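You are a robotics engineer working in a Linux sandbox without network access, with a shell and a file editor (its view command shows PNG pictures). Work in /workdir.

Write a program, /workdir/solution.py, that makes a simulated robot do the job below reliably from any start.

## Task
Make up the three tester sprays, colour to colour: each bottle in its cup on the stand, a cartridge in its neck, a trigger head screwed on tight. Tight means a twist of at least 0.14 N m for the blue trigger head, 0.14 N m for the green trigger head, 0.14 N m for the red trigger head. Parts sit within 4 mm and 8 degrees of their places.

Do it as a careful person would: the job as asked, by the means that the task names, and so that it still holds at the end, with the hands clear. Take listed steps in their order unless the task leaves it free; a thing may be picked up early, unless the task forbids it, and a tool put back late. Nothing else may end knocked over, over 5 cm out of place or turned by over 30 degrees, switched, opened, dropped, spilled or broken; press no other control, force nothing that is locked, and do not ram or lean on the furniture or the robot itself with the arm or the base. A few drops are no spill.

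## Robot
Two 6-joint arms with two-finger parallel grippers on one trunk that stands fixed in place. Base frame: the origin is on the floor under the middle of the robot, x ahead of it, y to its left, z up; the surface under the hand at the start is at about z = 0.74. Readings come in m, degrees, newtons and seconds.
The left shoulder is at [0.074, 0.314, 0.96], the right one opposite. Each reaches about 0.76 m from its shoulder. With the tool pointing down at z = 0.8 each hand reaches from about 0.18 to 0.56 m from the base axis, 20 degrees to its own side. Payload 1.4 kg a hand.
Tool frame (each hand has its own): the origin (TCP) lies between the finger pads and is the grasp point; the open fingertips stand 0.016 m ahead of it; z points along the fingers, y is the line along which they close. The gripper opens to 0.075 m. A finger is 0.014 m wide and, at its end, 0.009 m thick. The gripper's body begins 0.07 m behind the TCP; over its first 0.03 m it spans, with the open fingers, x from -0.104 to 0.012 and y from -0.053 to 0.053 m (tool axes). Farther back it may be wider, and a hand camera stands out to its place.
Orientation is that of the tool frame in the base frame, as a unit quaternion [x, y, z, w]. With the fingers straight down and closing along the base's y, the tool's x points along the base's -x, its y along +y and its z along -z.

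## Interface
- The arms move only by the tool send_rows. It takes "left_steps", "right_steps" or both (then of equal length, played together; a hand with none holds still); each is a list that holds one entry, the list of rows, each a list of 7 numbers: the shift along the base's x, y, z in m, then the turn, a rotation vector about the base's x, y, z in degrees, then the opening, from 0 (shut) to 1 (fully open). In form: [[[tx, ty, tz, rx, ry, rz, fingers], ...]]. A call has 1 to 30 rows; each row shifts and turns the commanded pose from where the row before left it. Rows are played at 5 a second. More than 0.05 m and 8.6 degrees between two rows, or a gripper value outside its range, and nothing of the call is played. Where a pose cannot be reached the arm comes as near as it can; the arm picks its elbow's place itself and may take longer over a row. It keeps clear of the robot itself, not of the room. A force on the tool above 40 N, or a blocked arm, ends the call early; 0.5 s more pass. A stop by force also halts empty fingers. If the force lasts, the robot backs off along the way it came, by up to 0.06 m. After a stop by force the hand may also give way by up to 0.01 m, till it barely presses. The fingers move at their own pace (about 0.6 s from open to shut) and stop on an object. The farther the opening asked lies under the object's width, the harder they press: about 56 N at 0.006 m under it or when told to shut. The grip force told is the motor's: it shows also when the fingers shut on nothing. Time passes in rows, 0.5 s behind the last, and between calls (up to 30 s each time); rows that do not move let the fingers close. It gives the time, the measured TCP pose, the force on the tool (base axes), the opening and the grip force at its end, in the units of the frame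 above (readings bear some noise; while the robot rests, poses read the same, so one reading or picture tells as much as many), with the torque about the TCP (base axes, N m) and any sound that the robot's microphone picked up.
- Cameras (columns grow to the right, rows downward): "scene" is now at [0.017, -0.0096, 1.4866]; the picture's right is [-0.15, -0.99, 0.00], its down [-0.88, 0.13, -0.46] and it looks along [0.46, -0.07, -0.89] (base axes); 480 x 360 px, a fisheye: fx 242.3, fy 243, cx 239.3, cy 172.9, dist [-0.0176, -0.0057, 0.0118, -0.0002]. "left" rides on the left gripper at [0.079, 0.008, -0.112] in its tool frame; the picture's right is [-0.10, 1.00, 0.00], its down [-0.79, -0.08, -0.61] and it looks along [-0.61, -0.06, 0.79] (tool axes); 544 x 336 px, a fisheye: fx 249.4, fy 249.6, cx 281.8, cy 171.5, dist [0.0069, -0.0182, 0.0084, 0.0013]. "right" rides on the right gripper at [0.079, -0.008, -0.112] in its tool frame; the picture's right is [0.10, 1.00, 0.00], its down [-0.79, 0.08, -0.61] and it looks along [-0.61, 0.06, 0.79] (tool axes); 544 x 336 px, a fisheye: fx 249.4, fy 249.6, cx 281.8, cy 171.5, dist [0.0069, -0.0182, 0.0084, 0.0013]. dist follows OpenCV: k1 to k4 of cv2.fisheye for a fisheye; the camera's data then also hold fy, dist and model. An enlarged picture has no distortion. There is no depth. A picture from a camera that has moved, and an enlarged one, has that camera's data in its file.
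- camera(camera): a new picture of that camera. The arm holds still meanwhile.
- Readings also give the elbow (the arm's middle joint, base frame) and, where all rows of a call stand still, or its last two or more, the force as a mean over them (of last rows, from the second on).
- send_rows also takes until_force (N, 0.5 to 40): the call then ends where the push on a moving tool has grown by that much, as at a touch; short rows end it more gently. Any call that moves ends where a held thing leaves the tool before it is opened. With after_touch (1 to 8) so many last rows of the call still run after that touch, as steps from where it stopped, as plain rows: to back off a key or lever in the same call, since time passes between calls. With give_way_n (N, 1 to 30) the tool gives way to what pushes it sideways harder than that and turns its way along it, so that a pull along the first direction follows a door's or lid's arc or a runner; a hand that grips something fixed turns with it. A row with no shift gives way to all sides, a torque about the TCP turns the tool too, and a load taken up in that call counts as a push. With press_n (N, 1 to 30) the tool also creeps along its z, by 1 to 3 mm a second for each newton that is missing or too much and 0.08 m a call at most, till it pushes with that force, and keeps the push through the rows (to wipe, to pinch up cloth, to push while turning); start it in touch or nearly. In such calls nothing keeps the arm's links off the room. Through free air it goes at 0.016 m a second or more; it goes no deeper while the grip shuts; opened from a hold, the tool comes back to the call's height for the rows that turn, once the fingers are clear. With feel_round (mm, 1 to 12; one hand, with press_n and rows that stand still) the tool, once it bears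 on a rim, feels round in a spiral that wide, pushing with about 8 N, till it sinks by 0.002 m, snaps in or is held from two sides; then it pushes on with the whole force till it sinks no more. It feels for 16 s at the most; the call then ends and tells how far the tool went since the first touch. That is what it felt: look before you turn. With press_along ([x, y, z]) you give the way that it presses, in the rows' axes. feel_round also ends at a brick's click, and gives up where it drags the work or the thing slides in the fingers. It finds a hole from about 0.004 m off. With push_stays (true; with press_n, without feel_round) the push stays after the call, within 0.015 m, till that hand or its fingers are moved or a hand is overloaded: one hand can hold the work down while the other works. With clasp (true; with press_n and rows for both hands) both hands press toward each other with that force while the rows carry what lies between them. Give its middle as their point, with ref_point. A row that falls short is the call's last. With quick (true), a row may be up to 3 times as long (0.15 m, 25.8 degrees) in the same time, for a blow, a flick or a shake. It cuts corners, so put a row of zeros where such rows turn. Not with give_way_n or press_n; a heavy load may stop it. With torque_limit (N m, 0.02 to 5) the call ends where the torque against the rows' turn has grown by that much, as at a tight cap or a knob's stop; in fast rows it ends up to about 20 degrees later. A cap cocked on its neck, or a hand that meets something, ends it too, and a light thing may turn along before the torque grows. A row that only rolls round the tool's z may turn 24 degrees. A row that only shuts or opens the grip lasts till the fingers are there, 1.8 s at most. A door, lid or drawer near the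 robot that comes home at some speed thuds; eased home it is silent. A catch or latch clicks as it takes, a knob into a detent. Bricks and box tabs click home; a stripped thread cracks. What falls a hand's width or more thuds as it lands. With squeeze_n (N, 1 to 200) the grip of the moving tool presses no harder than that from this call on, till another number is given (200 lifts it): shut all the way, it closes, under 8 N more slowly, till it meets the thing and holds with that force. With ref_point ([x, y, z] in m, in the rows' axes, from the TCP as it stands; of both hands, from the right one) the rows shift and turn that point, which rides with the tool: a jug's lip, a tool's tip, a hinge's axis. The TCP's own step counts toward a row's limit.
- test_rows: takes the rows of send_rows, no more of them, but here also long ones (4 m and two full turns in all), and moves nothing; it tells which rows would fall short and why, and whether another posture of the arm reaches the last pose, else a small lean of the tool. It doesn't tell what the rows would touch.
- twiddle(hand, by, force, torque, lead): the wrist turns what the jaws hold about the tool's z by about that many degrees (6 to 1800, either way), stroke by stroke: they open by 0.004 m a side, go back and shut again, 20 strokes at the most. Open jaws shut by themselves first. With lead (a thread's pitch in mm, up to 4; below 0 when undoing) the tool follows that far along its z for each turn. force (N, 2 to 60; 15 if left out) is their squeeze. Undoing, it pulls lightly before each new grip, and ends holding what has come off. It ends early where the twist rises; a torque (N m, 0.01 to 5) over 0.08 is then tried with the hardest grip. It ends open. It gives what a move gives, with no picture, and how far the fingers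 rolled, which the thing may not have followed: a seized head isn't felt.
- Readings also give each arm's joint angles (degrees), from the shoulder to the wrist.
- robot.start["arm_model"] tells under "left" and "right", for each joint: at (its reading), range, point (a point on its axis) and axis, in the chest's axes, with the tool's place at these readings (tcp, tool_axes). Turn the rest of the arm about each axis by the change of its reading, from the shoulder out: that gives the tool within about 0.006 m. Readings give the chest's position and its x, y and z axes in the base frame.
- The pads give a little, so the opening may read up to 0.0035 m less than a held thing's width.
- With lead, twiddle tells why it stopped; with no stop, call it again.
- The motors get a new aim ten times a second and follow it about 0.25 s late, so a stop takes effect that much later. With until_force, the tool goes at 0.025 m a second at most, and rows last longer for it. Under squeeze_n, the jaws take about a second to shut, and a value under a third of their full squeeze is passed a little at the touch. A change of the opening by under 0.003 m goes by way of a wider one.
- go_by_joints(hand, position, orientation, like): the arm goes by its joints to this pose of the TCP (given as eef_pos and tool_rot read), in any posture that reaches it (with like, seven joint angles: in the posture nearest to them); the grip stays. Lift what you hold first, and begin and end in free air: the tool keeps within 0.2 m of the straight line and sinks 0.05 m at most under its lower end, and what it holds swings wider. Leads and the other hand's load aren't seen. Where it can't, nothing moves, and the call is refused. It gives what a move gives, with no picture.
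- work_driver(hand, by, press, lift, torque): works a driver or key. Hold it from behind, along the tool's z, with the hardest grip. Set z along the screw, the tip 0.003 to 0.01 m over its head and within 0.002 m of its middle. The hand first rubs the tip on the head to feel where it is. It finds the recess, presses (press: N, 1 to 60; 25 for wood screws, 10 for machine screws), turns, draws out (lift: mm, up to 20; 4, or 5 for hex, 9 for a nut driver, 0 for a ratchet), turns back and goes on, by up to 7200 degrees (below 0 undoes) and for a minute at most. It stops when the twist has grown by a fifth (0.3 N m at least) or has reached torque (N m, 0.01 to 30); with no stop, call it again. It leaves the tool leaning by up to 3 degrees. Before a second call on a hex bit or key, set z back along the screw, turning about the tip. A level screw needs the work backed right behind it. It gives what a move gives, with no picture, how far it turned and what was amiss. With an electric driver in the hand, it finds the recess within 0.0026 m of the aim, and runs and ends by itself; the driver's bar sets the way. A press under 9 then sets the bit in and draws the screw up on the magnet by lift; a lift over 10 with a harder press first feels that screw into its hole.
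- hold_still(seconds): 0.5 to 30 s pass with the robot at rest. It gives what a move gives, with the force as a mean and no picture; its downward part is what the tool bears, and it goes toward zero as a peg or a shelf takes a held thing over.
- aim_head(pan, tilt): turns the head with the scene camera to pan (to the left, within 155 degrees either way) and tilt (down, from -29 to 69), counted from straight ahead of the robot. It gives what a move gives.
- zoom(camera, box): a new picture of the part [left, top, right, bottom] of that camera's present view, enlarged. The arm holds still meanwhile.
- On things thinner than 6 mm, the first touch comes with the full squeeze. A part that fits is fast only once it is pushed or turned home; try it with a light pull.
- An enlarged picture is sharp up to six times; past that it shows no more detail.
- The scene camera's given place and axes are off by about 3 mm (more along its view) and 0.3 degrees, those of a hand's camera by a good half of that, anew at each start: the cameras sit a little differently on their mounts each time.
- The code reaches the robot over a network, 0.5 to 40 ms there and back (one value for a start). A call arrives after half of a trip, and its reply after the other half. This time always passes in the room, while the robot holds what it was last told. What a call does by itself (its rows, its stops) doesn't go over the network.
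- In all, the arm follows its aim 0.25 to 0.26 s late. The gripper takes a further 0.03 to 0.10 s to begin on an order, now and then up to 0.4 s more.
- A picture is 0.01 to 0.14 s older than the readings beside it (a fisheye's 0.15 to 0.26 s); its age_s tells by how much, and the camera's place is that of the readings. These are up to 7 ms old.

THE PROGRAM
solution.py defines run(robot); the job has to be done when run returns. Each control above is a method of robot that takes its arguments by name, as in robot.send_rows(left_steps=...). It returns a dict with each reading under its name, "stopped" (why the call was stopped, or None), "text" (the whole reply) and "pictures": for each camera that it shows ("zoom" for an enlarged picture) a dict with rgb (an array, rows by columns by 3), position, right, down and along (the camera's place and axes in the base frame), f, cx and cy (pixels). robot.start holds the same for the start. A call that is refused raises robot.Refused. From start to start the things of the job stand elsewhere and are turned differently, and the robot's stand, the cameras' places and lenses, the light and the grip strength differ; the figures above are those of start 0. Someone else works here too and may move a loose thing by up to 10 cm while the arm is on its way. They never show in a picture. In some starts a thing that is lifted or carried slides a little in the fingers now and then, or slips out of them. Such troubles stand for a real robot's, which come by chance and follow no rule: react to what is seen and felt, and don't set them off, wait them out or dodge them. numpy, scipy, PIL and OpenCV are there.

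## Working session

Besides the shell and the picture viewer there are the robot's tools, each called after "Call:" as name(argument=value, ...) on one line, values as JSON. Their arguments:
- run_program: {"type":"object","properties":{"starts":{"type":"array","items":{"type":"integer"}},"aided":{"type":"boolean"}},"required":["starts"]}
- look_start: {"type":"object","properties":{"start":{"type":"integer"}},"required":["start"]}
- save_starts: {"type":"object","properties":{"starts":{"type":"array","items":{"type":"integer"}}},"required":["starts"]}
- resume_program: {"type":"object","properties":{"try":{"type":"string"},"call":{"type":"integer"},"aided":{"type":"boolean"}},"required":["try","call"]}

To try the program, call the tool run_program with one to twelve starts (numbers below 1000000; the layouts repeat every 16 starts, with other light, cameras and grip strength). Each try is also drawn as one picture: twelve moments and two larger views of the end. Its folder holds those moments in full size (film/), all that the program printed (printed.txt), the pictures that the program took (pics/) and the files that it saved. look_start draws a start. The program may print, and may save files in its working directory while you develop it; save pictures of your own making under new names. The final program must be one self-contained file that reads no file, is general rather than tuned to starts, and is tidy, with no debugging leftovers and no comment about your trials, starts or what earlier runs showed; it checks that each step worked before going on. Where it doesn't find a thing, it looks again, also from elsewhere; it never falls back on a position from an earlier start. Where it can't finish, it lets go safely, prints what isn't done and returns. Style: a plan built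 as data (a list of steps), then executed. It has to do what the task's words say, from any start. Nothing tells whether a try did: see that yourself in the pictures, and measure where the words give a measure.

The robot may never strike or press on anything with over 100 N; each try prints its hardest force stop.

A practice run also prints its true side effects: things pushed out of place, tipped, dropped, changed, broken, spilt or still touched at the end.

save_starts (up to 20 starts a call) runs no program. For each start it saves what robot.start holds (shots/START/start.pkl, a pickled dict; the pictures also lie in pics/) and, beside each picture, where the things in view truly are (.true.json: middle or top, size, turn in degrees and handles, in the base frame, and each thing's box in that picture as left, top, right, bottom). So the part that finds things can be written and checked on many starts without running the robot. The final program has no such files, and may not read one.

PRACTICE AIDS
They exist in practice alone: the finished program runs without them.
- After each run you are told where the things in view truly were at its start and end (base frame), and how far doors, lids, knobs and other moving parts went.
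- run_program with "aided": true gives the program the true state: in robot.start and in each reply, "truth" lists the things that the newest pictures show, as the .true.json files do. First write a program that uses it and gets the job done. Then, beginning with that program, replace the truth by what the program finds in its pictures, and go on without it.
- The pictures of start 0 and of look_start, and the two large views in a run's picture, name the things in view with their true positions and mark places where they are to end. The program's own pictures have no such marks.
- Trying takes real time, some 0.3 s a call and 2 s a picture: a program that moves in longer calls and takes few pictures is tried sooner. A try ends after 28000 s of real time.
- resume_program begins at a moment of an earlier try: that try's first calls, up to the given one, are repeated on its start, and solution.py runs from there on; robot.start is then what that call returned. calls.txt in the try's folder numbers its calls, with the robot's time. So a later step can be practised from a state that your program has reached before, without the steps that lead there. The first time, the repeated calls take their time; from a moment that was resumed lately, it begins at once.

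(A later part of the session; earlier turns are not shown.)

```bash
cd /workdir/src; cat e_arm.py f_cell.py
```

```text
# ---------------------------------------------------------------- the arms

BACKLASH = np.array([0.15, 0.07, 0.0, 0.18, 0.17, 0.24])
JOINT_LAG = np.array([[-0.55, -1.87, -1.45, -1.53, -1.22, -1.14], [0.58, 1.52, 0.85, 1.48, 1.37, 1.24]])
LAG_PER_LOAD = np.array([0, 0.07, 0, 0, 0, 0])
JOINT_PLAY = np.array([0.3, 0.15, 0.15, 0.25, 0.3, 0.3])
RUN_UP = np.array([0.6, 1, 1, 1, 1, 1])
JOINTS = np.arange(6)
FULL_GAP = 75.0


class Chain:
    """One arm's six joints on the chest, from the robot's own description. Angles are rows of six, in degrees."""

    def __init__(self, model):
        self.moving = [k for k, (low, high) in enumerate(model['range']) if high > low]
        self.at, self.limits = np.array(model['at'])[self.moving], np.array(model['range'])[self.moving].T
        self.points, self.axes = np.array(model['point'])[self.moving], unit(np.array(model['axis'])[self.moving])
        self.tool = Pose(Rotation.from_matrix(np.array(model['tool_axes']).T).as_matrix(), model['tcp'])

    def forward(self, angles):
        """For each row of angles: the tool's axes and position, and a point and the axis of each joint."""
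        turns = rot((self.axes * ((angles - self.at) * DEG)[..., None]).reshape(-1, 3)).reshape(-1, 6, 3, 3)
        R, p = np.tile(np.eye(3), (len(turns), 1, 1)), np.zeros((len(turns), 3))
        points, axes = np.zeros((2, len(turns), 6, 3))
        for k in JOINTS:
            points[:, k], axes[:, k] = R @ self.points[k] + p, R @ self.axes[k]
            R = R @ turns[:, k]
            p = points[:, k] - R @ self.points[k]
        return R @ self.tool.R, R @ self.tool.p + p, points, axes

    def pose(self, angles):
        R, p, _, _ = self.forward(angles)
        return Pose(R[0], p[0])

    def jacobian(self, angles):
        R, p, points, axes = self.forward(angles)
        return R, p, np.concatenate([np.cross(axes, p[:, None] - points), axes], 2).transpose(0, 2, 1) * DEG

    def sag(self, angles):
        """The torque of the arm's own weight at each joint, in N m."""
        R, p, points, axes = self.forward(angles)
        centres = [points[:, 1:3].mean(1), points[:, 2:4].mean(1), points[:, 4], p + R @ mm(-40, 0, -100)]
        torque = np.zeros((len(p), 6))
        for centre, mass, last in zip(centres, (1.4, 1.0, 0.8, 0.7), (2, 3, 4, 6)):
            torque[:, :last] += np.sum(np.cross(centre[:, None] - points, -9.81 * mass * UP) * axes, 2)[:, :last]
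        return torque.reshape(np.shape(angles))

    def inverse(self, goals, seed=None):
        """Joint angles for each tool pose, and whether they reach it."""
        goal_R, goal_p = np.array([goal.R for goal in goals]), np.array([goal.p for goal in goals])
        angles = np.tile([0.0, 15, 95, 35, 90, 0] if seed is None else seed, (len(goals), 1))
        weight = np.array([1, 1, 1, 0.15, 0.15, 0.15])
        for _ in range(40):
            R, p, jacobian = self.jacobian(angles)
            miss = np.c_[goal_p - p, rotvec(goal_R @ R.transpose(0, 2, 1))] * weight
            if np.abs(miss).max() < 1e-6:
                break
            jacobian = jacobian * weight[:, None]
            across = jacobian.transpose(0, 2, 1)
            step = np.linalg.solve(across @ jacobian + 1e-9 * np.eye(6), across @ miss[..., None])[..., 0]
            angles = angles + step / np.maximum(1, np.abs(step).max(1, keepdims=True) / 15)
            angles = np.clip(angles, self.limits[0] - [0, 0, 0, 30, 0, 30], self.limits[1] + [0, 0, 0, 30, 0, 30])
        return angles, np.abs(miss).max(1) < 1e-4

    def room(self, angles):
        """How many degrees the joints are from their limits and the elbow from being straight or folded."""
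        low, high = self.limits.copy()
        low[1], low[2], high[2], low[4], high[4] = -42, 32, 165, 12, 168
        return np.minimum(angles - low, high - angles).min(-1)


class Arm(Body):
    """An arm as a Body: its pose is where the tool truly is.

    `angles` are the read ones less the gears' backlash. They trail the commanded ones by the lag of
    friction, and differ from the true ones by an offset, by sagging and by passing play.
    """

    def __init__(self, robot, side, belief):
        self.robot, self.side, self.belief = robot, side, belief
        self.chain = Chain(robot.start['arm_model'][side])
        self.chest = Pose(p=np.round(robot.start['chest position'], 3))
        foot = belief.add(Body(side + ' foot', local=self.chest), spread(12, 0.3))
        super().__init__(side, anchor=foot)
        belief.add(self, np.r_[np.full(6, 2.5), [0.01, 0.15, 0.15, 0.6, 0.6, 0.6], JOINT_PLAY])
        self.errors, self.way, self.lag = np.zeros((3, 6)), np.ones(6), JOINT_LAG.copy()
        self.start_from(robot.start)
        self.opening = self.gap
        picture = robot.start['pictures'][side]
        self.mount = (self.chest @ self.chain.tool).inv() @ camera_pose(picture)
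        self.eye = belief.add(Body(side, local=self.mount, anchor=self), spread(1.5, 0.2))
        self.shoulder, self.other = self.chest.apply(self.chain.points[0]), None

    @property
    def held(self):
        return next((body for body in self.belief.bodies if body.anchor is self and body is not self.eye), None)

    def twist(self):
        _, p, jacobian = self.chain.jacobian(self.true_angles(self.angles))
        foot = self.anchor.pose
        twist = lever(-foot.apply(p[0])) @ block_diag(foot.R, foot.R) @ jacobian[0]
        return np.c_[twist, twist * self.chain.sag(self.angles), twist]

    @property
    def state(self):
        return self.errors

    @state.setter
    def state(self, errors):
        self.errors = errors
        self.local = self.chain.pose(self.true_angles(self.angles))

    def nudge(self, step):
        self.state = self.errors + step.reshape(3, 6)

    def loosen(self, degrees):
        """The joints may have shifted in their play by so much."""
        self.belief.cov[self.slots[12:], self.slots[12:]] += degrees ** 2

    def true_angles(self, angles):
        return angles + self.errors[0] + self.errors[1] * self.chain.sag(angles) + self.errors[2]

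    def read_angles(self, poses):
        """The angles to be read when the tool is truly at each pose, and the room that they leave."""
        to_foot = self.anchor.pose.inv()
        true, reached = self.chain.inverse([to_foot @ pose for pose in poses])
        angles = 2 * true - self.true_angles(true)
        angles += true - self.true_angles(angles)
        return angles, np.where(reached, self.chain.room(angles), -90.0)

    @property
    def aimed(self):
        """Where the tool was last sent."""
        return self.anchor.pose @ self.chain.pose(self.true_angles(self.aim))

    @property
    def ways(self):
        """Picks, from a table with a row for each way, what belongs to each joint's present way."""
        return (self.way > 0) * 1, JOINTS

    @property
    def lead(self):
        """How far each joint has to be commanded ahead to go on in its present way."""
        return self.lag[self.ways] * (1 + LAG_PER_LOAD * (self.chain.sag(self.aim) - 8))

    def take_reading(self, reply):
        self.reply = reply
        self.torque = reply[self.side + '_ft_torque'][2]
        angles = np.array(reply[self.side + '_joint angles'])[self.chain.moving]
        _, p, jacobian = self.chain.jacobian(angles)
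        miss = reply[self.side + '_eef_pos'] - self.chest.p - p[0]
        self.angles = angles + np.linalg.lstsq(jacobian[0, :3], miss, rcond=None)[0] - BACKLASH * self.way
        self.gap = reply[self.side + '_finger_gap'] / MM
        self.solids, self.state = hand_shape(self.gap), self.errors

    def start_from(self, reply):
        """At the start and after a stop of either arm, the commanded pose is the measured one."""
        self.take_reading(reply)
        self.aim = self.turning = self.angles
        self.sent = self.angles + BACKLASH * self.way
        self.trim, self.run, self.adrift = np.zeros((2, 6)), np.zeros(6), False

    def rebase(self):
        """Commands the arm to just where it is read to be, so that later rows count from a known pose."""
        self.start_from(self.reply)
        pose = self.chest @ self.chain.pose(self.sent)
        self.adrift = True
        with suppress(self.robot.Refused):
            self.take_reading(self.robot.go_by_joints(
                hand=self.side, position=pose.p.tolist(), orientation=Rotation.from_matrix(pose.R).as_quat().tolist()))
            self.adrift = False

    def take_picture_reading(self, picture):
        tool = self.chest.inv() @ camera_pose(picture) @ self.mount.inv()
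        self.angles = self.chain.inverse([tool], self.angles)[0][0] - BACKLASH * self.way
        self.state = self.errors

    def rows_for(self, path):
        """Rows that lead the joints through these angles, each commanded ahead by its lag.

        Joints that turn back at the outset get a row to take up their lag before any joint moves.
        """
        commands = []
        for angles in path:
            onward = (angles - self.turning) * self.way > -0.12
            self.way = np.where(onward, self.way, -self.way)
            if not commands and not onward.all():
                commands.append(self.aim + self.lead + self.trim[self.ways])
            self.turning = self.way * np.maximum(self.turning * self.way, angles * self.way)
            self.run = onward * self.run + np.abs(angles - self.aim)
            self.trim *= np.exp(-np.abs(angles - self.aim) / 15)
            self.aim = angles
            commands.append(angles + self.lead + self.trim[self.ways])
        poses = [self.chain.pose(self.sent)]
        for self.sent in np.clip(commands, *(self.chain.limits + [[0.3], [-0.3]])):
            poses += poses[-1].line_to(self.chain.pose(self.sent), 48, 8.2)
        return [b.minus(a) / np.repeat([1, DEG], 3) for a, b in zip(poses, poses[1:])]

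    def send(self, rows, **limits):
        """Plays the rows and a rest. Tells whether one of the `limits` ended them; any other stop is Trouble."""
        rows = [[*map(float, row), float(np.clip(self.opening / FULL_GAP, 0, 1))] for row in [*rows, np.zeros(6)]]
        for first in range(0, len(rows), 30):
            reply = self.robot.send_rows(**{self.side + '_steps': [rows[first:first + 30]]}, **limits)
            self.take_reading(reply)
            if reply['stopped']:
                self.start_from(reply)
                self.other.start_from(reply)
                if limits and 'torque' in reply['stopped']:
                    return True
                raise Trouble(f"the {self.side} arm {reply['stopped']}")
            if any('out of reach' in name for name in reply):
                self.rebase()
                if len(rows) > 1:
                    raise Trouble(f'the {self.side} arm falls short of its way')
        return False

    def plan(self, poses):
        keep = np.exp(-np.abs(self.read_angles(poses[-1:])[0][0] - self.aim) / 25)
        self.belief.fade(self.slots[12:], keep, JOINT_PLAY)
        self.state = self.errors * [np.ones(6), np.ones(6), keep]
        path, room = self.read_angles(poses)
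        if room.min() < min(0, self.chain.room(self.aim) - 1):
            raise Trouble(f'the {self.side} arm cannot reach {poses[room.argmin()].p.round(3)}')
        return path

    def follow(self, poses, free=True):
        """Goes through these poses. A `free` move meets nothing, and so tells the lags of the joints."""
        before = self.angles
        self.send(self.rows_for(self.plan(poses)))
        miss = self.pose.minus(poses[-1]) / spread(1, 1)  # DEV
        note('far', miss) if free and np.abs(miss / np.repeat([10, 2], 3)).max() > 1 else 0  # DEV
        if free and np.abs(self.pose.minus(poses[-1]) / spread(25, 4.5)).max() > 1:
            self.rebase()
            raise Trouble(f'the {self.side} arm is held back')
        if free and self.adrift:
            self.rebase()
        elif free:
            sliding = (self.run > 1.5) & ((self.angles - before) * self.way > 0.5)
            self.lag[self.ways] += 0.15 * sliding * np.clip(self.sent - self.angles - self.lead, -0.5, 0.5)
            self.lag = np.clip(self.lag, JOINT_LAG - 0.8, JOINT_LAG + 0.8)

    def wind(self, poses, torque):
        """Turns clockwise through a few poses, and tells whether the hand met that torque on the way.

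        Rows that take up lag turn about other axes, and go ahead so that the robot's stop watches the upright one.
        """
        rows = self.rows_for(self.plan(poses))
        while rows and -rows[0][5] < 0.95 * np.linalg.norm(rows[0][3:]):
            self.send([rows.pop(0)])
        if self.send(rows, torque_limit=torque):
            return True
        if self.torque < 2 * torque:
            return False
        note('OWN STOP', self.torque)  # DEV
        self.aim = self.turning = self.angles
        self.send(self.rows_for([self.angles]))
        return True

    def line(self, *goals, stride=30, free=True):
        """Goes straight through these poses."""
        starts = (self.aimed,) + goals
        self.follow([pose for a, b in zip(starts, goals) for pose in a.line_to(b, stride)], free)

    def home_in(self, goal, point, within):
        """Comes down to rest at `goal`, exact to `within` mm at a point that rides with the tool.

        A run-up takes up each joint's friction and play; from then on the joints only creep onward.
        """
        *path, angles = self.plan(self.aimed.line_to(goal, 20))
        change = self.read_angles([goal.raised(-10)])[0][0] - angles
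        way = np.where(np.abs(change) > 0.3, np.sign(change), self.way)
        if path or np.any(way != self.way) or ((self.angles - angles) * way / RUN_UP).max() > 0.5:
            run_up = change + way * np.maximum(RUN_UP - np.abs(change), 0)
            self.send(self.rows_for(path + [angles - run_up * share for share in (1, 1, 0.6, 0.3, 0.1)]))
        self.creep(goal, goal.inv().apply(point), within)

    def creep(self, goal, point, within):
        """Nears `goal` by small steps in which no joint turns back; `point` is in the tool's frame."""
        scale = spread((0.25, 0.25, 0.8), 0.5)
        for _ in range(4):
            miss = lever(self.pose.R @ point) @ goal.minus(self.pose)
            note('     creep', miss / spread(1, 1))  # DEV
            effect = lever(self.pose.apply(point)) @ self.twist()[:, :6] * self.way
            step = nnls(np.r_[effect / scale[:, None], np.eye(6)], np.r_[miss / scale, np.zeros(6)])[0]
            size, gain = np.linalg.norm(np.array([miss, effect @ step]) * [1, 1, 0.3, 0.015, 0.015, 0.015], axis=1) / MM
            if size < within or gain < within / 3:
                break
            self.accept()
            self.send(self.rows_for([self.angles + 0.9 * step * self.way]))
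        self.accept()

    def accept(self):
        """Takes the present rest as the aim, so that the next step starts from it."""
        self.trim[self.ways] = np.clip(self.sent - self.angles - self.lead, -1.5, 1.5)
        self.aim = self.turning = self.angles

    def grip(self, opening):
        """Moves the fingers to this gap in mm and tells the gap that they reach."""
        self.opening = opening
        self.send([])
        return self.gap

    def clearance(self, poses, obstacles, opening=None, balls=None):
        """For each tool pose, how far the hand (or these balls in its frame) keeps from the obstacles, in mm."""
        balls = hand_balls(self.opening if opening is None else opening) if balls is None else balls
        centres = np.array([pose.apply(balls[:, :3]) for pose in poses])
        distance = centres[..., 2] - COUNTER
        for body in obstacles:
            local = body.pose.inv().apply(centres)
            for solid in body.solids:
                distance = np.minimum(distance, solid.distance(local))
        return (distance - balls[:, 3]).min(1) / MM


# ---------------------------------------------------------------- the workplace

FIXTURES = ('stand', 'board', 'rack')
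LOOSENESS = {  # how far a part may lie off its place on a fixture
    'cup': spread(0.05, 0.02),
    'bottle': spread((0.7, 0.7, 0.1), (0.3, 0.3, 1.5)),
    'cartridge': spread((0.7, 0.7, 0.1), (1, 1, 0.01)),
    'head': spread((0.7, 0.7, 0.1), (0.7, 0.7, 6)),
}
CLOSE_MATCH = 0.75
GOOD_MATCH = 0.55
FAIR_MATCH = 0.36


class Part(Body):
    """A cup, bottle, cartridge or trigger head. `home` is the (fixture, pose) where it first stood.

    A head also has the degrees that it was turned on, and how many strokes in a row ended at the tight twist.
    """

    def __init__(self, kind, colour):
        super().__init__(f'{colour} {kind}', part_shape(kind, colour))
        self.kind, self.colour, self.home, self.screwed, self.stops = kind, colour, None, 0.0, 0


class Workplace:
    """The arms, the cameras and the things of the job. A thing whose place is unknown has no anchor."""

    def __init__(self, robot):
        self.robot, self.belief, self.lenses = robot, Belief(), {}
        left, right = (Arm(robot, side, self.belief) for side in ('left', 'right'))
        self.arms, left.other, right.other = {'left': left, 'right': right}, right, left
        self.overhead, self.counter = (self.belief.add(Body(name), np.zeros(6)) for name in ('scene', 'counter'))
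        self.fixtures = {name: self.belief.add(Body(name, fixture_shape(name)), np.zeros(6)) for name in FIXTURES}
        self.parts = {(kind, colour): self.belief.add(Part(kind, colour), np.zeros(6))
                      for kind in SLOTS for colour in COLOURS}

    @property
    def things(self):
        """The things whose place is known."""
        roots = [self.counter, *self.arms.values()]
        return [body for body in [*self.fixtures.values(), *self.parts.values()] if any(map(body.rides_on, roots))]

    def riders(self, anchor):
        return [body for body in self.things if body.rides_on(anchor)]

    def shoot(self, eye, around=None, radius=None):
        """A whole picture from a camera, or an enlarged one of what lies within `radius` mm of a point."""
        if around is None:
            picture = self.robot.camera(camera=eye.name)['pictures'][eye.name]
            view = self.lenses[eye.name] = View(picture, eye)
        else:
            lens = self.lenses[eye.name]
            half = np.clip(lens.f[0] * radius * MM / np.linalg.norm(around - eye.pose.p), 36, 150)
            centre = np.clip(lens.project(around), half, lens.size - half)
            frame = [int(round(edge)) for edge in (*(centre - half), *(centre + half))]
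            picture = self.robot.zoom(camera=eye.name, box=frame)['pictures']['zoom']
            view = View(picture, eye, lens.white)
        if eye is not self.overhead:
            eye.anchor.take_picture_reading(picture)
        return view

    def look(self, views, unsure=(), bodies=None):
        """Fits all things to these views. The `unsure` ones, and what rides on them, are searched for."""
        scene = self.things + list(self.arms.values())
        moving = list(unsure) + list(self.arms.values())
        steady = [body for body in self.things if not any(map(body.rides_on, moving))]
        searches = [([view], steady) for view in views if steady]
        for body in unsure:
            groups = [[view] for view in views] if isinstance(body.anchor, Arm) else [views]
            searches += [(group, self.riders(body)) for group in groups]
        for arm in self.arms.values():
            self.belief.fade(arm.slots[12:], np.full(6, 0.98), JOINT_PLAY)
        traces = fit(self.belief, views, bodies or self.things, scene, searches)
        note_look(self, views, traces)  # DEV
        return traces

    def confirm(self, views, wanted, unsure=()):
        """Looks, and keeps what was learned only if each wanted thing is seen about where it was believed.

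        Unless all matches at once, it allows the joints more play, and then the wanted things a slide.
        """
        before, best = self.belief.save(), (-np.inf,)
        for play, slide in ((0.0, 0.0), (0.7, 0.0), (0.7, 1.0)):
            self.belief.restore(before)
            for arm in self.arms.values():
                arm.loosen(play)
            for body in wanted:
                self.loosen(body, slide)
            traces = self.look(views, wanted if slide else unsure)
            matches = [agreement(traces, *self.riders(body)) for body in wanted]
            overall = [agreement([trace], *self.things) for trace in traces] or [0.0]
            note('confirm', play, slide, [(body.name, int(100 * match)) for body, match in zip(wanted, matches)], np.array(overall))  # DEV
            worth = (min(matches) + np.mean(matches) + np.mean(overall)) / 2
            if worth > best[0] + 0.045:
                best = worth, matches, self.belief.save()
                note('SLID' if slide else 'PLAY') if play else 0  # DEV
            if min(matches + overall) > CLOSE_MATCH:
                break
        self.belief.restore(best[2] if min(best[1]) > FAIR_MATCH else before)
        if min(best[1]) <= FAIR_MATCH:
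            raise Trouble(f'the {wanted[np.argmin(best[1])].name} is not seen where it should be')

    def loosen(self, body, share):
        """A thing may have slid: in the fingers, over the counter or in its holder."""
        if isinstance(body.anchor, Arm):
            self.belief.loosen(body, share * spread((4, 0.2, 4), (0.5, 7, 0.5)), np.zeros(3))
            self.belief.spin(body, share * 6)
        elif body.anchor is self.counter:
            self.belief.loosen(body, share * spread((8, 8, 0), (0, 0, 3)))
        elif body.anchor:
            self.belief.loosen(body, share * spread(2, (2, 2, 10 if body.kind == 'head' else 1)))

    def turn_head(self, pan, tilt):
        self.robot.aim_head(pan=pan, tilt=tilt)
        picture = self.robot.camera(camera='scene')['pictures']['scene']
        self.belief.put(self.overhead, None, camera_pose(picture), spread(3, 0.35))
        self.lenses['scene'] = View(picture, self.overhead)
        return self.lenses['scene']

    def stock(self, fixture, view):
        """Puts parts on a fixture's places, in the order of colours that the picture shows."""
        for kind, (name, slots) in SLOTS.items():
            if name == fixture.name:
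                places = [Pose(p=mm(*slot)) for slot in slots]

                def likeness(place, colour):
                    solids = self.parts[kind, colour].solids[:2]
                    points = np.concatenate([(solid.corners + solid.centre) / 2 for solid in solids])
                    return view.likeness((fixture.pose @ place).apply(points)[None], solids[0].colour).mean()

                order = max(itertools.permutations(COLOURS), key=lambda order: sum(map(likeness, places, order)))
                for place, colour in zip(places, order):
                    self.belief.put(self.parts[kind, colour], fixture, place, LOOSENESS[kind])

    def match_at(self, thing, view):
        """Takes an enlarged picture of where a thing is believed, and tells how well it and its load match there."""
        corners = corners_of(self.riders(thing))
        middle = (corners.min(0) + corners.max(0)) / 2
        close = self.shoot(view.eye, middle, np.linalg.norm(corners - middle, axis=1).max() / MM + 25)
        traces = self.look([close, view], [thing], self.riders(thing))
        load = [body for body in self.riders(thing) if body is not thing]
        return (agreement(traces, thing) + agreement(traces, *load or [thing])) / 2

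    def settle(self, thing, view, places):
        """Tries a thing at each (anchor, pose, deviations), leaves it at the best and tells whether that matches."""
        before, best = self.belief.save(), (GOOD_MATCH, None)
        for place in places:
            self.belief.restore(before)
            fresh = thing.anchor is None
            self.belief.put(thing, *place)
            if fresh:
                self.stock(thing, view)
            match = self.match_at(thing, view)
            note('try', thing.name, thing.pose.p / MM, 'yaw %.0f' % thing.pose.yaw, 'match %.2f' % match, vs_truth(thing))  # DEV
            if match > best[0]:
                best = match, self.belief.save()
            if match > CLOSE_MATCH and not fresh:
                break
        self.belief.restore(best[1] or before)
        return best[1] is not None
```

```bash
cd /workdir/src; cat g_job.py
```

```text
# ---------------------------------------------------------------- moving about

def station(arm, x, y, heading, tilt):
    """A pose in free air, given for the left arm and mirrored for the right."""
    side = 1 if arm.side == 'left' else -1
    return Pose(tool_axes(side * heading, tilt), [x, side * y, COUNTER + 0.29])


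def aside(arm):
    return station(arm, 0.25, 0.46, 15, 25)


def watch_post(arm, thing, ahead=False):
    """Where an idle hand looks at a thing through its open fingers, out of the way of the working arm's wrist."""
    posts, worth = [], []
    for out, tilt, askance in itertools.product((0, 0.02, 0.04, 0.06), (40, 30), range(0, 60, 10)):
        spot = station(arm, 0.30 - 0.8 * out + 0.14 * ahead, 0.29 + out + 0.05 * ahead, 0, 0).p
        sight = thing.pose.p - spot
        posts.append(Pose(tool_axes(bearing(sight) + askance * np.sign(spot[1]), tilt), spot))
        worth.append(min(np.linalg.norm(sight[:2]) / MM, 245) - 1.5 * askance + 0.5 * tilt)
    return posts[np.argmax(worth + 100 * np.minimum(arm.read_angles(posts)[1], 2))]


def grasp(part_pose, low, heading, tilt):
    """The tool pose with the fingertips on an upright part's axis and their lowest corner `low` mm up."""
    axes = tool_axes(heading, tilt)
    return Pose(axes, part_pose.apply(mm(z=low - (axes @ [7, 0, 5])[2])) - axes @ mm(z=11))


def tipped(arm, pose, degrees):
    """The fingers lean this much more away from the shoulder, which lets the arm reach farther."""
    return pose.moved(np.r_[0, 0, 0, unit(np.cross(pose.p - arm.shoulder, UP)) * degrees * DEG])


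def risen(arm, pose, rise):
    return tipped(arm, pose.raised(rise), 6)


def top_of(bodies):
    return corners_of(bodies)[:, 2].max()


def ease(arm, options, obstacles, opening):
    """For each list of poses, how freely the arm takes them: its least room in degrees or clearance in mm."""
    poses = [pose for option in options for pose in option]
    room = np.minimum(arm.read_angles(poses)[1], arm.clearance(poses, obstacles, opening))
    return room.reshape(len(options), -1).min(1)


def detours(arm, start, goal):
    """Ways from one pose to another, as lists of the poses between: straight, over the top, then ever wider ones."""
    yield []
    top = max(start.p[2], goal.p[2])
    for height in (top, top + 0.03):
        yield [Pose(pose.R, [*pose.p[:2], height]) for pose in (start, goal)]
    random, way = np.random.default_rng(0), [start] + start.line_to(goal, 10, 3)
    for width in np.linspace(0.4, 1.3, 120):
        route = []
        for share in (random.uniform(0, 0.35), random.uniform(0.65, 1)):
            pose = way[round(share * (len(way) - 1))].moved(width * random.uniform(mm(-110, -50, 0), mm(20, 50, 110)))
            route.append(pose.turned(random.uniform(0, 0.6) * (bearing(pose.p - arm.shoulder) - pose.heading), pose.p))
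        yield route


def travel(cell, arm, goal):
    """Goes to `goal` by a short way that keeps the hand, and what it holds, clear of other things."""
    obstacles = [body for body in cell.things if not body.rides_on(arm)] + [arm.other]
    start, balls, best = arm.aimed, hand_balls(arm.opening), (-np.inf, None)
    if arm.held:
        corners = np.concatenate([solid.corners[::5] for solid in arm.held.solids])
        balls = np.r_[balls, np.c_[arm.held.local.apply(corners), np.zeros(len(corners))]]
    for tried, route in enumerate(detours(arm, start, goal)):
        poses = [start] + [pose for a, b in zip([start] + route, route + [goal]) for pose in a.line_to(b, 14)]
        room = arm.read_angles(poses)[1]
        margin = 5 * (room.min() - min(3, room[0], room[-1]))
        if margin > best[0]:
            clearance = arm.clearance(poses, obstacles, balls=balls)
            from_ends = [np.linalg.norm([pose.p - end.p for pose in poses], axis=1) / MM for end in (start, goal)]
            wanted = np.minimum(np.minimum(clearance[0] + from_ends[0] / 5, clearance[-1] + from_ends[1] / 5), 18)
            best = max(best, (min(margin, (clearance - wanted).min()), route), key=lambda option: option[0])
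        if best[0] > -1 - tried / 30:
            break
    note('route', tried, round(best[0])) if tried > 2 else 0  # DEV
    if best[0] < -10:
        raise Trouble(f'the {arm.side} arm finds no free way to {goal.p.round(3)}')
    arm.line(*best[1], goal)


def stand_by(cell, arm, thing, ahead=False):
    """Puts an idle hand where it watches a thing: near the robot, or farther `ahead` for another line of sight."""
    post, arm.opening = watch_post(arm, thing, ahead), FULL_GAP
    if np.abs(post.minus(arm.aimed) / spread(10, 6)).max() > 1:
        travel(cell, arm, post)


def close_up(cell, eye, *points):
    """An enlarged picture that takes in these points."""
    low, high = np.min(points, 0), np.max(points, 0)
    return cell.shoot(eye, (low + high) / 2, np.linalg.norm(high - low) / MM / 2 + 35)


def back_off(cell, arm):
    """Lifts a hand, and what it holds, straight up from among the things, as far as the arm reaches."""
    lowest = corners_of(cell.riders(arm) + [arm])[:, 2].min()
    way = [arm.aimed.raised(z) for z in np.arange(0, np.clip(COUNTER + 0.24 - lowest, MM, 0.14) / MM, 10)]
    way = way[1:np.r_[arm.read_angles(way)[1] > 1, False].argmin()]
    if way:
        arm.follow(way, free=False)


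# ---------------------------------------------------------------- carrying parts

# In mm. low, width, opening: where the fingertips hold the part, its width there and the gap to take it with.
# lift: the way out of its store. tip: its lower end. seat: its height on the holder. depth: how far it sinks
# there from the first touch. slack: how exactly it has to be lined up. drop: how much of the way it may be
# left to slide by itself. rise: the hand's way off it.
Kind = namedtuple('Kind', 'low width opening lift tip holder seat depth slack drop rise')
KINDS = {
    'bottle': Kind(118.5, 25.3, 52, 45, 0, 'cup', 0, CUP_RIM, 1.6, 9, 45),
    'cartridge': Kind(43.0, 23.2, 50, 40, 0, 'bottle', BOTTLE_TOP - FLANGE, FLANGE, 0.9, 13, 45),
    'head': Kind(5.0, 34.7, 52, 112, -TUBE, 'bottle', THREAD_TOP, 119, 1.5, 15, 78),
}
STRAIGHT_LIFT = 42.0
HOVER = 7.0
SLIDE = 4.0  # degrees that a part may tilt in the fingers and still be placed


def holder_of(cell, part):
    return cell.parts[KINDS[part.kind].holder, part.colour]


def seat_of(cell, part):
    return holder_of(cell, part).pose @ Pose(p=mm(z=KINDS[part.kind].seat))


def sunk(part):
    """How high (mm) a part belongs on its holder, as far as it has been screwed on."""
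    return KINDS[part.kind].seat - min(part.screwed, THREAD_TURN) * THREAD_PITCH / 360


def safe_height(cell, part):
    """How far (mm) over its seat a part clears everything on the stand."""
    others = [body for body in cell.riders(cell.fixtures['stand']) if body is not part]
    return (top_of(others) - seat_of(cell, part).p[2]) / MM - KINDS[part.kind].tip + 16


def lifted(arm, part, heading, tilt, height):
    """The tool `height` mm over its hold on a part. High over a head it swings toward the arm, for more reach."""
    swing = np.clip(bearing(part.pose.p - arm.shoulder) - heading, -18, 18) * (part.kind == 'head')
    share = np.interp(height, [STRAIGHT_LIFT, KINDS['head'].lift], [0, 1])
    return grasp(part.pose, KINDS[part.kind].low, heading + swing * share, tilt).raised(height)


def merit(arm, options, obstacles, opening, heading):
    """For each list of poses: its ease, up to a point, less a little for facing away from `heading`."""
    facing = np.array([option[0].heading for option in options])
    return np.minimum(ease(arm, options, obstacles, opening), 18) - 0.03 * np.abs(facing - heading)


def placing_merit(cell, arm, part, holds):
    """How well a hand sets a part on its seat with each of these tool poses; a head is to be turned on from there."""
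    others = [body for body in cell.things if body is not part and not body.rides_on(holder_of(cell, part))]
    heading = bearing(seat_of(cell, part).p - arm.shoulder) + 50 * (part.kind == 'head')
    over = safe_height(cell, part)
    return merit(arm, [[hold, hold.raised(over)] for hold in holds], others, KINDS[part.kind].opening, heading)


def choose_grip(cell, part):
    """The arm, heading and tilt for taking a part that leave the most room, also for placing it."""
    kind, seat, best = KINDS[part.kind], seat_of(cell, part), (-3.0,)
    others = [body for body in cell.things if body not in (part, part.anchor)]
    taking = placing = np.arange(-100.0, 101, 10)
    askew = 0
    if part.kind == 'bottle':
        placing = taking + wrap(seat.yaw - part.pose.yaw, 180)
    if part.kind == 'head':
        askew = np.tile([-14, -9, 0, 9, 14], 2)
        taking = wrap(part.pose.yaw + askew + np.repeat([0, 180], 5))
    for arm, tilt in itertools.product(cell.arms.values(), range(25, 61, 5)):
        takes = [[lifted(arm, part, heading, tilt, kind.lift * share) for share in (0, 0.4, 1)] for heading in taking]
        take = merit(arm, takes, others, kind.opening, bearing(part.pose.p - arm.shoulder))
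        place = np.minimum(*(placing_merit(cell, arm, part, [grasp(seat, kind.low, heading, held) for heading in placing])
                             for held in (tilt, tilt - SLIDE)))
        place = place if part.kind == 'bottle' else place.max()
        worth = np.minimum(take, place) + 0.1 * (take + place) + 0.08 * (60 - tilt) - 1.5 * (np.abs(askew) > 10)
        if worth.max() > best[0]:
            best = worth.max(), arm, taking[worth.argmax()], tilt
    if len(best) == 1:
        raise Trouble(f'neither hand gets at the {part.name}')
    note('grip', part.name, best[1].side, np.array([best[0], *best[2:]]))  # DEV
    return best[1:]


def choose_yaw(cell, arm):
    """How the held part is best turned on its seat."""
    part, seat = arm.held, seat_of(cell, arm.held)
    yaws = seat.yaw + np.arange(0, 360, 180 if part.kind == 'bottle' else 10)
    return yaws[placing_merit(cell, arm, part, [upright(seat.p, yaw) @ part.local.inv() for yaw in yaws]).argmax()]


def close_on(arm, part, goal, width):
    """Shuts the fingers on a part, if they have come down around it."""
    note('at grip', arm.pose.minus(goal) / spread(1, 1))  # DEV
    if arm.pose.p[2] - goal.p[2] > 9 * MM:
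        raise Trouble(f'the fingers do not get down around the {part.name}')
    gap = arm.grip(0)
    note('gap', round(gap, 1), arm.pose.minus(goal) / spread(1, 1), arm.reply[arm.side + '_grasp_force'], vs_truth(part))  # DEV
    if abs(gap - width) > 3.5:
        raise Trouble(f'the {part.name} is not in the fingers')


def draw_out(arm, stages):
    """Lifts the held part through these poses, correcting its course at each; where it binds, it begins again."""
    bottom = arm.aimed
    for _ in range(3):
        behind = 0.0
        for pose in stages:
            arm.line(pose, stride=10, free=False)
            behind += (pose.p[2] - arm.pose.p[2]) / MM
            note('lift', round((pose.p[2] - bottom.p[2]) / MM / 10), arm.pose.minus(pose) / spread(1, 1), 'behind %.0f' % behind)  # DEV
            if behind > 20:
                break
            arm.accept()
        else:
            return
        arm.trim[:] = 0
        arm.line(bottom, stride=10, free=False)
    raise Trouble(f'the {arm.held.name} sticks fast')


def take(cell, arm, part, heading, tilt):
    kind, store = KINDS[part.kind], part.anchor
    above = (top_of([part]) - part.pose.p[2]) / MM + 18 - kind.low
    arm.opening = kind.opening
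    for _ in range(3):
        over = lifted(arm, part, heading, tilt, above)
        if np.linalg.norm(over.p - arm.aimed.p) < 7 * MM:
            break
        travel(cell, arm, over)
        predicted = arm.pose.inv() @ part.pose  # DEV
        cell.confirm([cell.shoot(arm.eye)], [store, part])
        note('part moved by', (arm.pose.inv() @ part.pose).minus(predicted) / spread(1, 1), vs_truth(part))  # DEV
    arm.line(*(lifted(arm, part, heading, tilt, height) for height in (above - 4, min(above - 6, STRAIGHT_LIFT), 10)), stride=12)
    predicted = arm.pose.inv() @ part.pose  # DEV
    cell.confirm([cell.shoot(arm.eye)], [part])
    note('part moved by', (arm.pose.inv() @ part.pose).minus(predicted) / spread(1, 1), vs_truth(part))  # DEV
    lift = kind.depth + HOVER if store is holder_of(cell, part) else kind.lift
    heights = [height for height in (0, 7, 22, STRAIGHT_LIFT) if height < lift - 12] + [lift]
    goal, *stages = (lifted(arm, part, heading, tilt, height) for height in heights)
    arm.accept()
    arm.line(goal.raised(1.5), stride=5)
    arm.creep(goal, np.zeros(3), 1.5)
    if np.linalg.norm(arm.pose.p - goal.p) > 2.5 * MM:
        arm.home_in(goal, goal.p, 1.5)
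    close_on(arm, part, goal, kind.width)
    local = arm.pose.inv() @ part.pose
    local = Pose(rot([np.arcsin(local.R[1, 2]) * np.sign(local.R[2, 2]), 0, 0]) @ local.R, local.p * [1, 0, 1])
    cell.belief.put(part, arm, local, spread((1.5, 0.4, 1.5), (1, 2, 1)), np.zeros(3))
    cell.belief.spin(part, 5)
    cell.loosen(store, 0.2)
    draw_out(arm, stages)


def watch_held(cell, arm):
    """Sees how the held part lies in the fingers and over its holder, with the cameras of both hands."""
    part, holder = arm.held, holder_of(cell, arm.held)
    predicted = part.local  # DEV
    cell.loosen(part, 0.07)
    views = [cell.shoot(arm.eye), close_up(cell, arm.other.eye, arm.pose.p, holder.pose.p + mm(z=KINDS[part.kind].seat / 2))]
    cell.confirm(views, [cell.fixtures['stand'], part], [part])
    note('slid', part.local.minus(predicted) / spread(1, 1), 'gap %.1f' % arm.gap, vs_truth(part))  # DEV


def line_up(cell, arm):
    """Brings the held part upright and exactly over its seat. Where one side's view leaves doubt, it adds another."""
    part, kind, holder = arm.held, KINDS[arm.held.kind], holder_of(cell, arm.held)
    yaw, tip, ahead = choose_yaw(cell, arm), mm(z=kind.tip), False

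    def over_seat(height):
        seat = seat_of(cell, part)
        return upright(seat.p, yaw + wrap(seat.yaw - yaw, 180) * (part.kind == 'bottle')).raised(height)

    travel(cell, arm, over_seat(safe_height(cell, part)) @ part.local.inv())
    stand_by(cell, arm.other, holder)
    watch_held(cell, arm)
    for _ in range(4):
        goal = over_seat(kind.depth + HOVER)
        arm.home_in(goal @ part.local.inv(), goal.apply(tip), 0.7 * kind.slack)
        watch_held(cell, arm)
        if np.trace(cell.belief.doubt(part, holder, part.pose.apply(tip))[1][:2, :2]) > MM ** 2:
            note('AHEAD', (part.pose.apply(tip) - over_seat(kind.depth + HOVER).apply(tip)) / MM, np.sqrt(np.diag(cell.belief.doubt(part, holder, part.pose.apply(tip))[1]))[:3] / MM, vs_truth(part), vs_truth(holder))  # DEV
            ahead = not ahead
            stand_by(cell, arm.other, holder, ahead)
            watch_held(cell, arm)
        miss = part.pose.apply(tip) - over_seat(kind.depth + HOVER).apply(tip)
        doubt = cell.belief.doubt(part, holder, part.pose.apply(tip))[1]  # DEV
        note('miss', miss / MM, 'lean %.1f' % part.pose.lean, vs_truth(part), vs_truth(holder), 'sd', np.sqrt(np.diag(doubt))[:3] / MM)  # DEV
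        askew = abs(wrap(part.pose.yaw - holder.pose.yaw, 180)) * (part.kind == 'bottle')
        if np.linalg.norm(miss[:2]) < kind.slack * MM and part.pose.lean < 1.5 and askew < 2.5:
            break


def over_holder(cell, arm, height):
    """The tool straight over or under its aim, with the held part `height` mm over its seat."""
    part = arm.held
    return arm.aimed.raised(height - ((arm.aimed @ part.local).p - seat_of(cell, part).p)[2] / MM)


def sink(cell, arm, height, short):
    """Lowers the held part to `height`, twisting it where it catches; tells whether it got within `short` mm."""
    goal = over_holder(cell, arm, height)
    for twist in (0, 7, -7, 0):
        arm.line(goal.turned(twist, arm.held.pose.p), stride=8, free=False)
        note('sink', height, arm.pose.minus(goal) / spread(1, 1), arm.reply[arm.side + '_force'], vs_truth(arm.held))  # DEV
        if arm.pose.p[2] - goal.p[2] < short * MM:
            return True
    return False


def let_go(arm, opening, rise):
    arm.grip(opening)
    arm.line(risen(arm, arm.aimed, rise), stride=14)


def inspect(cell, arm, part):
    """Looks at a part on the stand with the cameras of both hands."""
    holder = holder_of(cell, part)
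    top = [*part.pose.p[:2], top_of([part])]
    views = [cell.shoot(arm.eye), close_up(cell, arm.other.eye, top, holder.pose.p + mm(z=KINDS[part.kind].seat / 2))]
    cell.confirm(views, [part], [part])
    note('seen', part.local.p / MM, 'lean %.1f' % part.local.lean, 'yaw %.1f' % part.local.yaw, vs_truth(part))  # DEV


def is_seated(cell, part):
    off = part.local.p / MM - [0, 0, sunk(part)]
    return part.anchor is holder_of(cell, part) and np.abs(off).max() < 3 and part.local.lean < 4


def transfer(cell, part):
    """Takes a part from where it stands, unless it is in a hand already, and sets it into its holder."""
    kind, holder = KINDS[part.kind], holder_of(cell, part)
    if not isinstance(part.anchor, Arm):
        arm, *grip = choose_grip(cell, part)
        if part.pose.p[1] * arm.shoulder[1] < 0:
            travel(cell, arm.other, aside(arm.other))
        else:
            stand_by(cell, arm.other, holder)
        take(cell, arm, part, *grip)
    arm = part.anchor
    for _ in range(3):
        line_up(cell, arm)
        if sink(cell, arm, kind.depth - 14, 7) and sink(cell, arm, -1.5, kind.drop):
            break
        arm.line(over_holder(cell, arm, kind.depth + 15), stride=8, free=False)
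        cell.loosen(part, 0.5)
    else:
        raise Trouble(f'the {part.name} does not go into the {holder.name}')
    cell.belief.put(part, holder, upright(mm(z=kind.seat), part.pose.yaw - holder.pose.yaw), spread((0.7, 0.7, 3), (1, 1, 2)))
    if part.kind == 'head':
        stroke(cell, arm, part, stroke_length(cell, arm, part, arm.aimed, kind.rise))
    let_go(arm, kind.opening, kind.rise)
    inspect(cell, arm, part)


# ---------------------------------------------------------------- screwing

BODY_GRIP = 47.0
BODY_WIDTH = 23.0
BODY_OPENING = 50.0
BODY_RISE = 34.0
TIGHT_TWIST = 0.3  # beyond the joints' friction: the 0.14 N m that are asked for, and a margin


def stroke_length(cell, arm, head, start, rise, margin=1.5):
    """How many degrees the hand can turn clockwise about a head from this pose, and still rise off it."""
    others = [body for body in cell.things if not body.rides_on(holder_of(cell, head))]
    turns = [start.turned(-angle, head.pose.p) for angle in range(0, 190, 5)]
    free = ease(arm, [[pose, risen(arm, pose, rise)] for pose in turns], others, BODY_OPENING) > margin
    return 5.0 * max(np.r_[free, False].argmin() - 1, 0)


def stroke(cell, arm, head, length):
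    """Turns the gripped head clockwise by that many degrees, or till it is tight; slowly where it may come tight."""
    start, first = arm.aimed, arm.pose.heading
    quick = np.clip(THREAD_TURN - 50 - head.screwed, 0, length)
    angles = np.r_[np.arange(7, quick, 7), np.arange(quick + 2.5, length, 2.5), length]
    poses = [start.turned(-angle, head.pose.p).raised(-1.5 - angle * THREAD_PITCH / 360) for angle in angles]
    try:
        stopped = any(arm.wind(poses[k:k + 5], TIGHT_TWIST) for k in range(0, len(poses), 5))
        head.stops = head.stops + 1 if stopped else 0
    finally:
        turned = first - arm.pose.heading
        head.screwed += turned
        head.local = head.local.turned(-turned, head.local.p).raised(-turned * THREAD_PITCH / 360)
        note('turned %.0f of %.0f, all %.0f' % (turned, length, head.screwed), head.stops, arm.pose.minus(arm.aimed)[:3] / MM, arm.reply[arm.side + '_force'], arm.torque)  # DEV
        cell.belief.loosen(head, spread((0.2, 0.2, 0.8), (0.3, 0.3, 4)))
        cell.belief.loosen(head.anchor, spread((0.5, 0.5, 0.05), (0.4, 0.4, 3)))


def body_grasp(arm, head, heading, tilt, lean):
    """The fingers on the flanks of a head, facing along it as near to `heading` as that allows."""
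    flush = heading + wrap(head.pose.yaw - heading, 180)
    return tipped(arm, grasp(upright(head.pose.p), BODY_GRIP, flush, tilt), lean)


def choose_stroke(cell, head, last):
    """The arm, and the heading, tilt and lean of its grip, for a long stroke. Steep fingers feel the twist best."""
    best = (-np.inf,)
    for arm, tilt, lean in itertools.product(cell.arms.values(), range(8, 60, 10), (0, 4)):
        start = body_grasp(arm, head, bearing(head.pose.p - arm.shoulder) + 30, tilt, lean)
        length = stroke_length(cell, arm, head, start, BODY_RISE, 3.5)
        final = head.screwed + length > THREAD_TURN - 20
        worth = min(length, max(THREAD_TURN + 50 - head.screwed, 50)) * (1 - 0.15 * lean) * (1 + 0.15 * (arm is last))
        worth -= 0.05 * abs(tilt - 25) + 2 * final * max(tilt - 38, 0)
        if length > 0 and worth > best[0]:
            best = worth, arm, start.heading, tilt, lean
    if len(best) == 1:
        raise Trouble(f'neither hand can turn the {head.name}')
    return best[1:]


def is_tight(cell, head):
    """The twist was felt with the thread run out, or else felt again and again with the head seen low."""
    run_out = head.stops >= 1 and head.screwed > THREAD_TURN - 40
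    low = head.stops >= 3 and head.local.p[2] / MM < THREAD_TOP - 3.5
    return is_seated(cell, head) and (run_out or low)


def tighten(cell, head):
    """Screws a head down stroke by stroke, with whichever hand can turn it the farthest."""
    arm = cell.arms['right']
    for _ in range(14):
        arm, *grip = choose_stroke(cell, head, arm)
        note('stroke', arm.side, np.round(grip), 'done', round(head.screwed))  # DEV
        stand_by(cell, arm.other, head)
        arm.opening = BODY_OPENING
        travel(cell, arm, risen(arm, body_grasp(arm, head, *grip), BODY_RISE))
        cell.confirm([cell.shoot(arm.eye)], [cell.fixtures['stand'], head], [head])
        note('head', head.local.p / MM, 'yaw %.1f' % head.local.yaw, vs_truth(head))  # DEV
        goal = body_grasp(arm, head, *grip)
        arm.line(risen(arm, goal, BODY_RISE - 6), goal.raised(1), stride=12)
        close_on(arm, head, goal, BODY_WIDTH)
        stroke(cell, arm, head, stroke_length(cell, arm, head, arm.aimed, BODY_RISE))
        let_go(arm, BODY_OPENING, BODY_RISE)
        if is_tight(cell, head):
            break
    inspect(cell, arm, head)
```

```bash
cd /workdir/src; cat h_plan.py; cat x_7.py; cat t_real.py; cat runmock2.sh
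```

```text
# ---------------------------------------------------------------- finding things, at first and again

def outlooks(cell):
    """Whole pictures of the counter from ever new places, with the hands out of the way."""
    for arm in cell.arms.values():
        back_off(cell, arm)
        travel(cell, arm, aside(arm))
    for pan in (0, 30, -30):
        yield cell.turn_head(pan, 56)
    for arm in cell.arms.values():
        travel(cell, arm, station(arm, 0.30, 0.22, 0, 10))
        yield cell.shoot(arm.eye)
        travel(cell, arm, aside(arm))


def places_for(cell, thing, view):
    """Where a thing may be, as (anchor, pose, deviations); first where it is believed."""
    if thing.name in FIXTURES:
        loose, known = spread((7, 7, 0.1), (0.02, 0.02, 3)), thing.anchor and thing.local
        if known:
            yield cell.counter, known, loose
        for pose in find_fixture(view, thing.name):
            if not known or np.abs(pose.minus(known) / spread(200, 80)).max() < 1:
                yield cell.counter, pose, loose
        return
    holder, loose = holder_of(cell, thing), spread(2, (2, 2, 20 if thing.kind == 'head' else 1))
    yaw = thing.local.yaw - holder.pose.yaw
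    yield *thing.home, loose
    yield holder, upright(mm(z=sunk(thing)), yaw - wrap(yaw, 180) * (thing.kind == 'bottle')), loose


def survey(cell, *lost):
    """Finds stand, board, rack and the `lost` parts, and lets each hand's camera see them."""
    missing = [*cell.fixtures.values(), *lost]
    for view in outlooks(cell):
        missing = [thing for thing in missing if not cell.settle(thing, view, places_for(cell, thing, view))]
        if not missing:
            break
    else:
        raise Trouble(f'the {missing[0].name} is not to be seen')
    for part in cell.parts.values():
        part.home = part.home or (part.anchor, part.local)
    for arm in cell.arms.values():
        for pose in (station(arm, 0.30, 0.33, 0, 15), watch_post(arm, cell.fixtures['stand'])):
            travel(cell, arm, pose)
            predicted = arm.pose  # DEV
            cell.look([cell.shoot(arm.eye)])
            note('moved by', arm.pose.minus(predicted) / spread(1, 1))  # DEV


def recover(cell, part):
    """Keeps hold of a part that is still in the fingers, opens them otherwise, and finds everything anew."""
    in_hand = isinstance(part.anchor, Arm) and abs(part.anchor.grip(0) - KINDS[part.kind].width) < 3.5
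    if not in_hand:
        cell.belief.put(part, None, part.pose, np.zeros(6))
    for arm in cell.arms.values():
        if not arm.held and arm.opening < BODY_OPENING:
            arm.grip(BODY_OPENING)
    survey(cell, *[part] * (not in_hand))


def put_back(cell, arm):
    """Returns the held part to the place that it came from, turned as suits the arm."""
    part = arm.held
    kind, (fixture, place) = KINDS[part.kind], part.home
    places = [place.turned(yaw, place.p) for yaw in range(0, 360, 180 if part.kind == 'bottle' else 10)]
    holds = [fixture.pose @ place @ part.local.inv() for place in places]
    others = [body for body in cell.things if body not in (part, fixture)]
    best = ease(arm, [[hold, hold.raised(kind.lift)] for hold in holds], others, kind.opening).argmax()
    back_off(cell, arm)
    travel(cell, arm.other, aside(arm.other))
    travel(cell, arm, holds[best].raised(kind.lift + HOVER))
    cell.look([cell.shoot(arm.eye)])
    goal = fixture.pose @ places[best] @ part.local.inv()
    arm.home_in(goal.raised(kind.lift - HOVER), (fixture.pose @ place).apply(mm(z=kind.tip + kind.lift)), 1.0)
    arm.line(arm.aimed.raised(HOVER - kind.lift), stride=8, free=False)
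    cell.belief.put(part, fixture, places[best], LOOSENESS[part.kind])
    let_go(arm, kind.opening, kind.rise)


def review(cell):
    """Draws both hands back and looks once more at all that is on the stand."""
    stand = cell.fixtures['stand']
    for arm in cell.arms.values():
        stand_by(cell, arm, stand)
    cell.confirm([cell.shoot(arm.eye) for arm in cell.arms.values()],
                 [stand] + [part for part in cell.riders(stand)[1:] if part.kind == 'head'])


# ---------------------------------------------------------------- the plan

Step = namedtuple('Step', 'aim act is_done part')
ATTEMPTS = 4


def make_plan(cell):
    """Bottles, then cartridges, then heads; each row begins at the cup farthest from the store that it comes from."""
    def row(kind):
        store = cell.fixtures[SLOTS[kind][0]]
        colours = sorted(COLOURS, key=lambda colour: -np.linalg.norm(cell.parts['cup', colour].pose.p - store.pose.p))
        return [cell.parts[kind, colour] for colour in colours]

    plan = [Step('in its cup', transfer, is_seated, bottle) for bottle in row('bottle')]
    plan += [Step('in its bottle', transfer, is_seated, cartridge) for cartridge in row('cartridge')]
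    for head in row('head'):
        plan += [Step('on its bottle', transfer, is_seated, head), Step('tight', tighten, is_tight, head)]
    return plan


def attempt(cell, action, *arguments):
    """Runs an action and tells whether it went without trouble."""
    try:
        action(cell, *arguments)
        return True
    except (Trouble, cell.robot.Refused) as trouble:
        print(f'{action.__name__}: {trouble}')
        note('TROUBLE', action.__name__, trouble)  # DEV
        return False


def execute(cell, plan):
    """Does each step whose colour has come that far, looking anew and trying again after trouble."""
    for index, step in enumerate(plan):
        if any(not other.is_done(cell, other.part) for other in plan[:index] if other.part.colour == step.part.colour):
            continue
        checkpoint(cell, index, step)  # DEV
        for tried in range(ATTEMPTS):
            if tried and not attempt(cell, recover, step.part):
                continue
            if step.is_done(cell, step.part) or attempt(cell, step.act, step.part) and step.is_done(cell, step.part):
                break
        if isinstance(step.part.anchor, Arm) and not attempt(cell, put_back, step.part.anchor):
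            return


def run(robot):
    cell = Workplace(robot)
    if not any(attempt(cell, survey) for _ in range(2)):
        print('Not done: nothing was made up, as the things were not found.')
        return
    plan = make_plan(cell)
    execute(cell, plan)
    attempt(cell, review)
    undone = [f'{step.part.name} {step.aim}' for step in plan if not step.is_done(cell, step.part)]
    print('Not done: ' + ', '.join(undone) if undone else 'All three sprays are made up.')
plain_run = run
def run(robot):
    robot = Recorder(robot)
    try: plain_run(robot)
    finally: robot.dump()
# runs the built solution.py on the mock, as the real runner does
import runpy,sys
exec(open('/workdir/src/lib.py').read()); exec(open('/workdir/src/mock.py').read())
os.makedirs('/tmp/real',exist_ok=True); os.chdir('/tmp/real'); open('notes.txt','w')
m=Mock(int(sys.argv[1])); runpy.run_path('/workdir/solution.py')['run'](m); m.verdict()
#!/bin/bash
# runmock.sh x_file layouts...
export OMP_NUM_THREADS=1 OPENBLAS_NUM_THREADS=1; x=$1; shift; cd /workdir/src
echo "$@" | tr ' ' '\n' | xargs -P2 -I{} sh -c "python3 t_mock2.py $x {} > /tmp/m{}.txt 2>&1"
for n in "$@"; do grep -v creep /tmp/m$n.txt | cut -c1-150 | grep -E "${PAT:-===|False|MOCK|TROUBLE|VERD|route|Error|line }" | tail -42; done
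```

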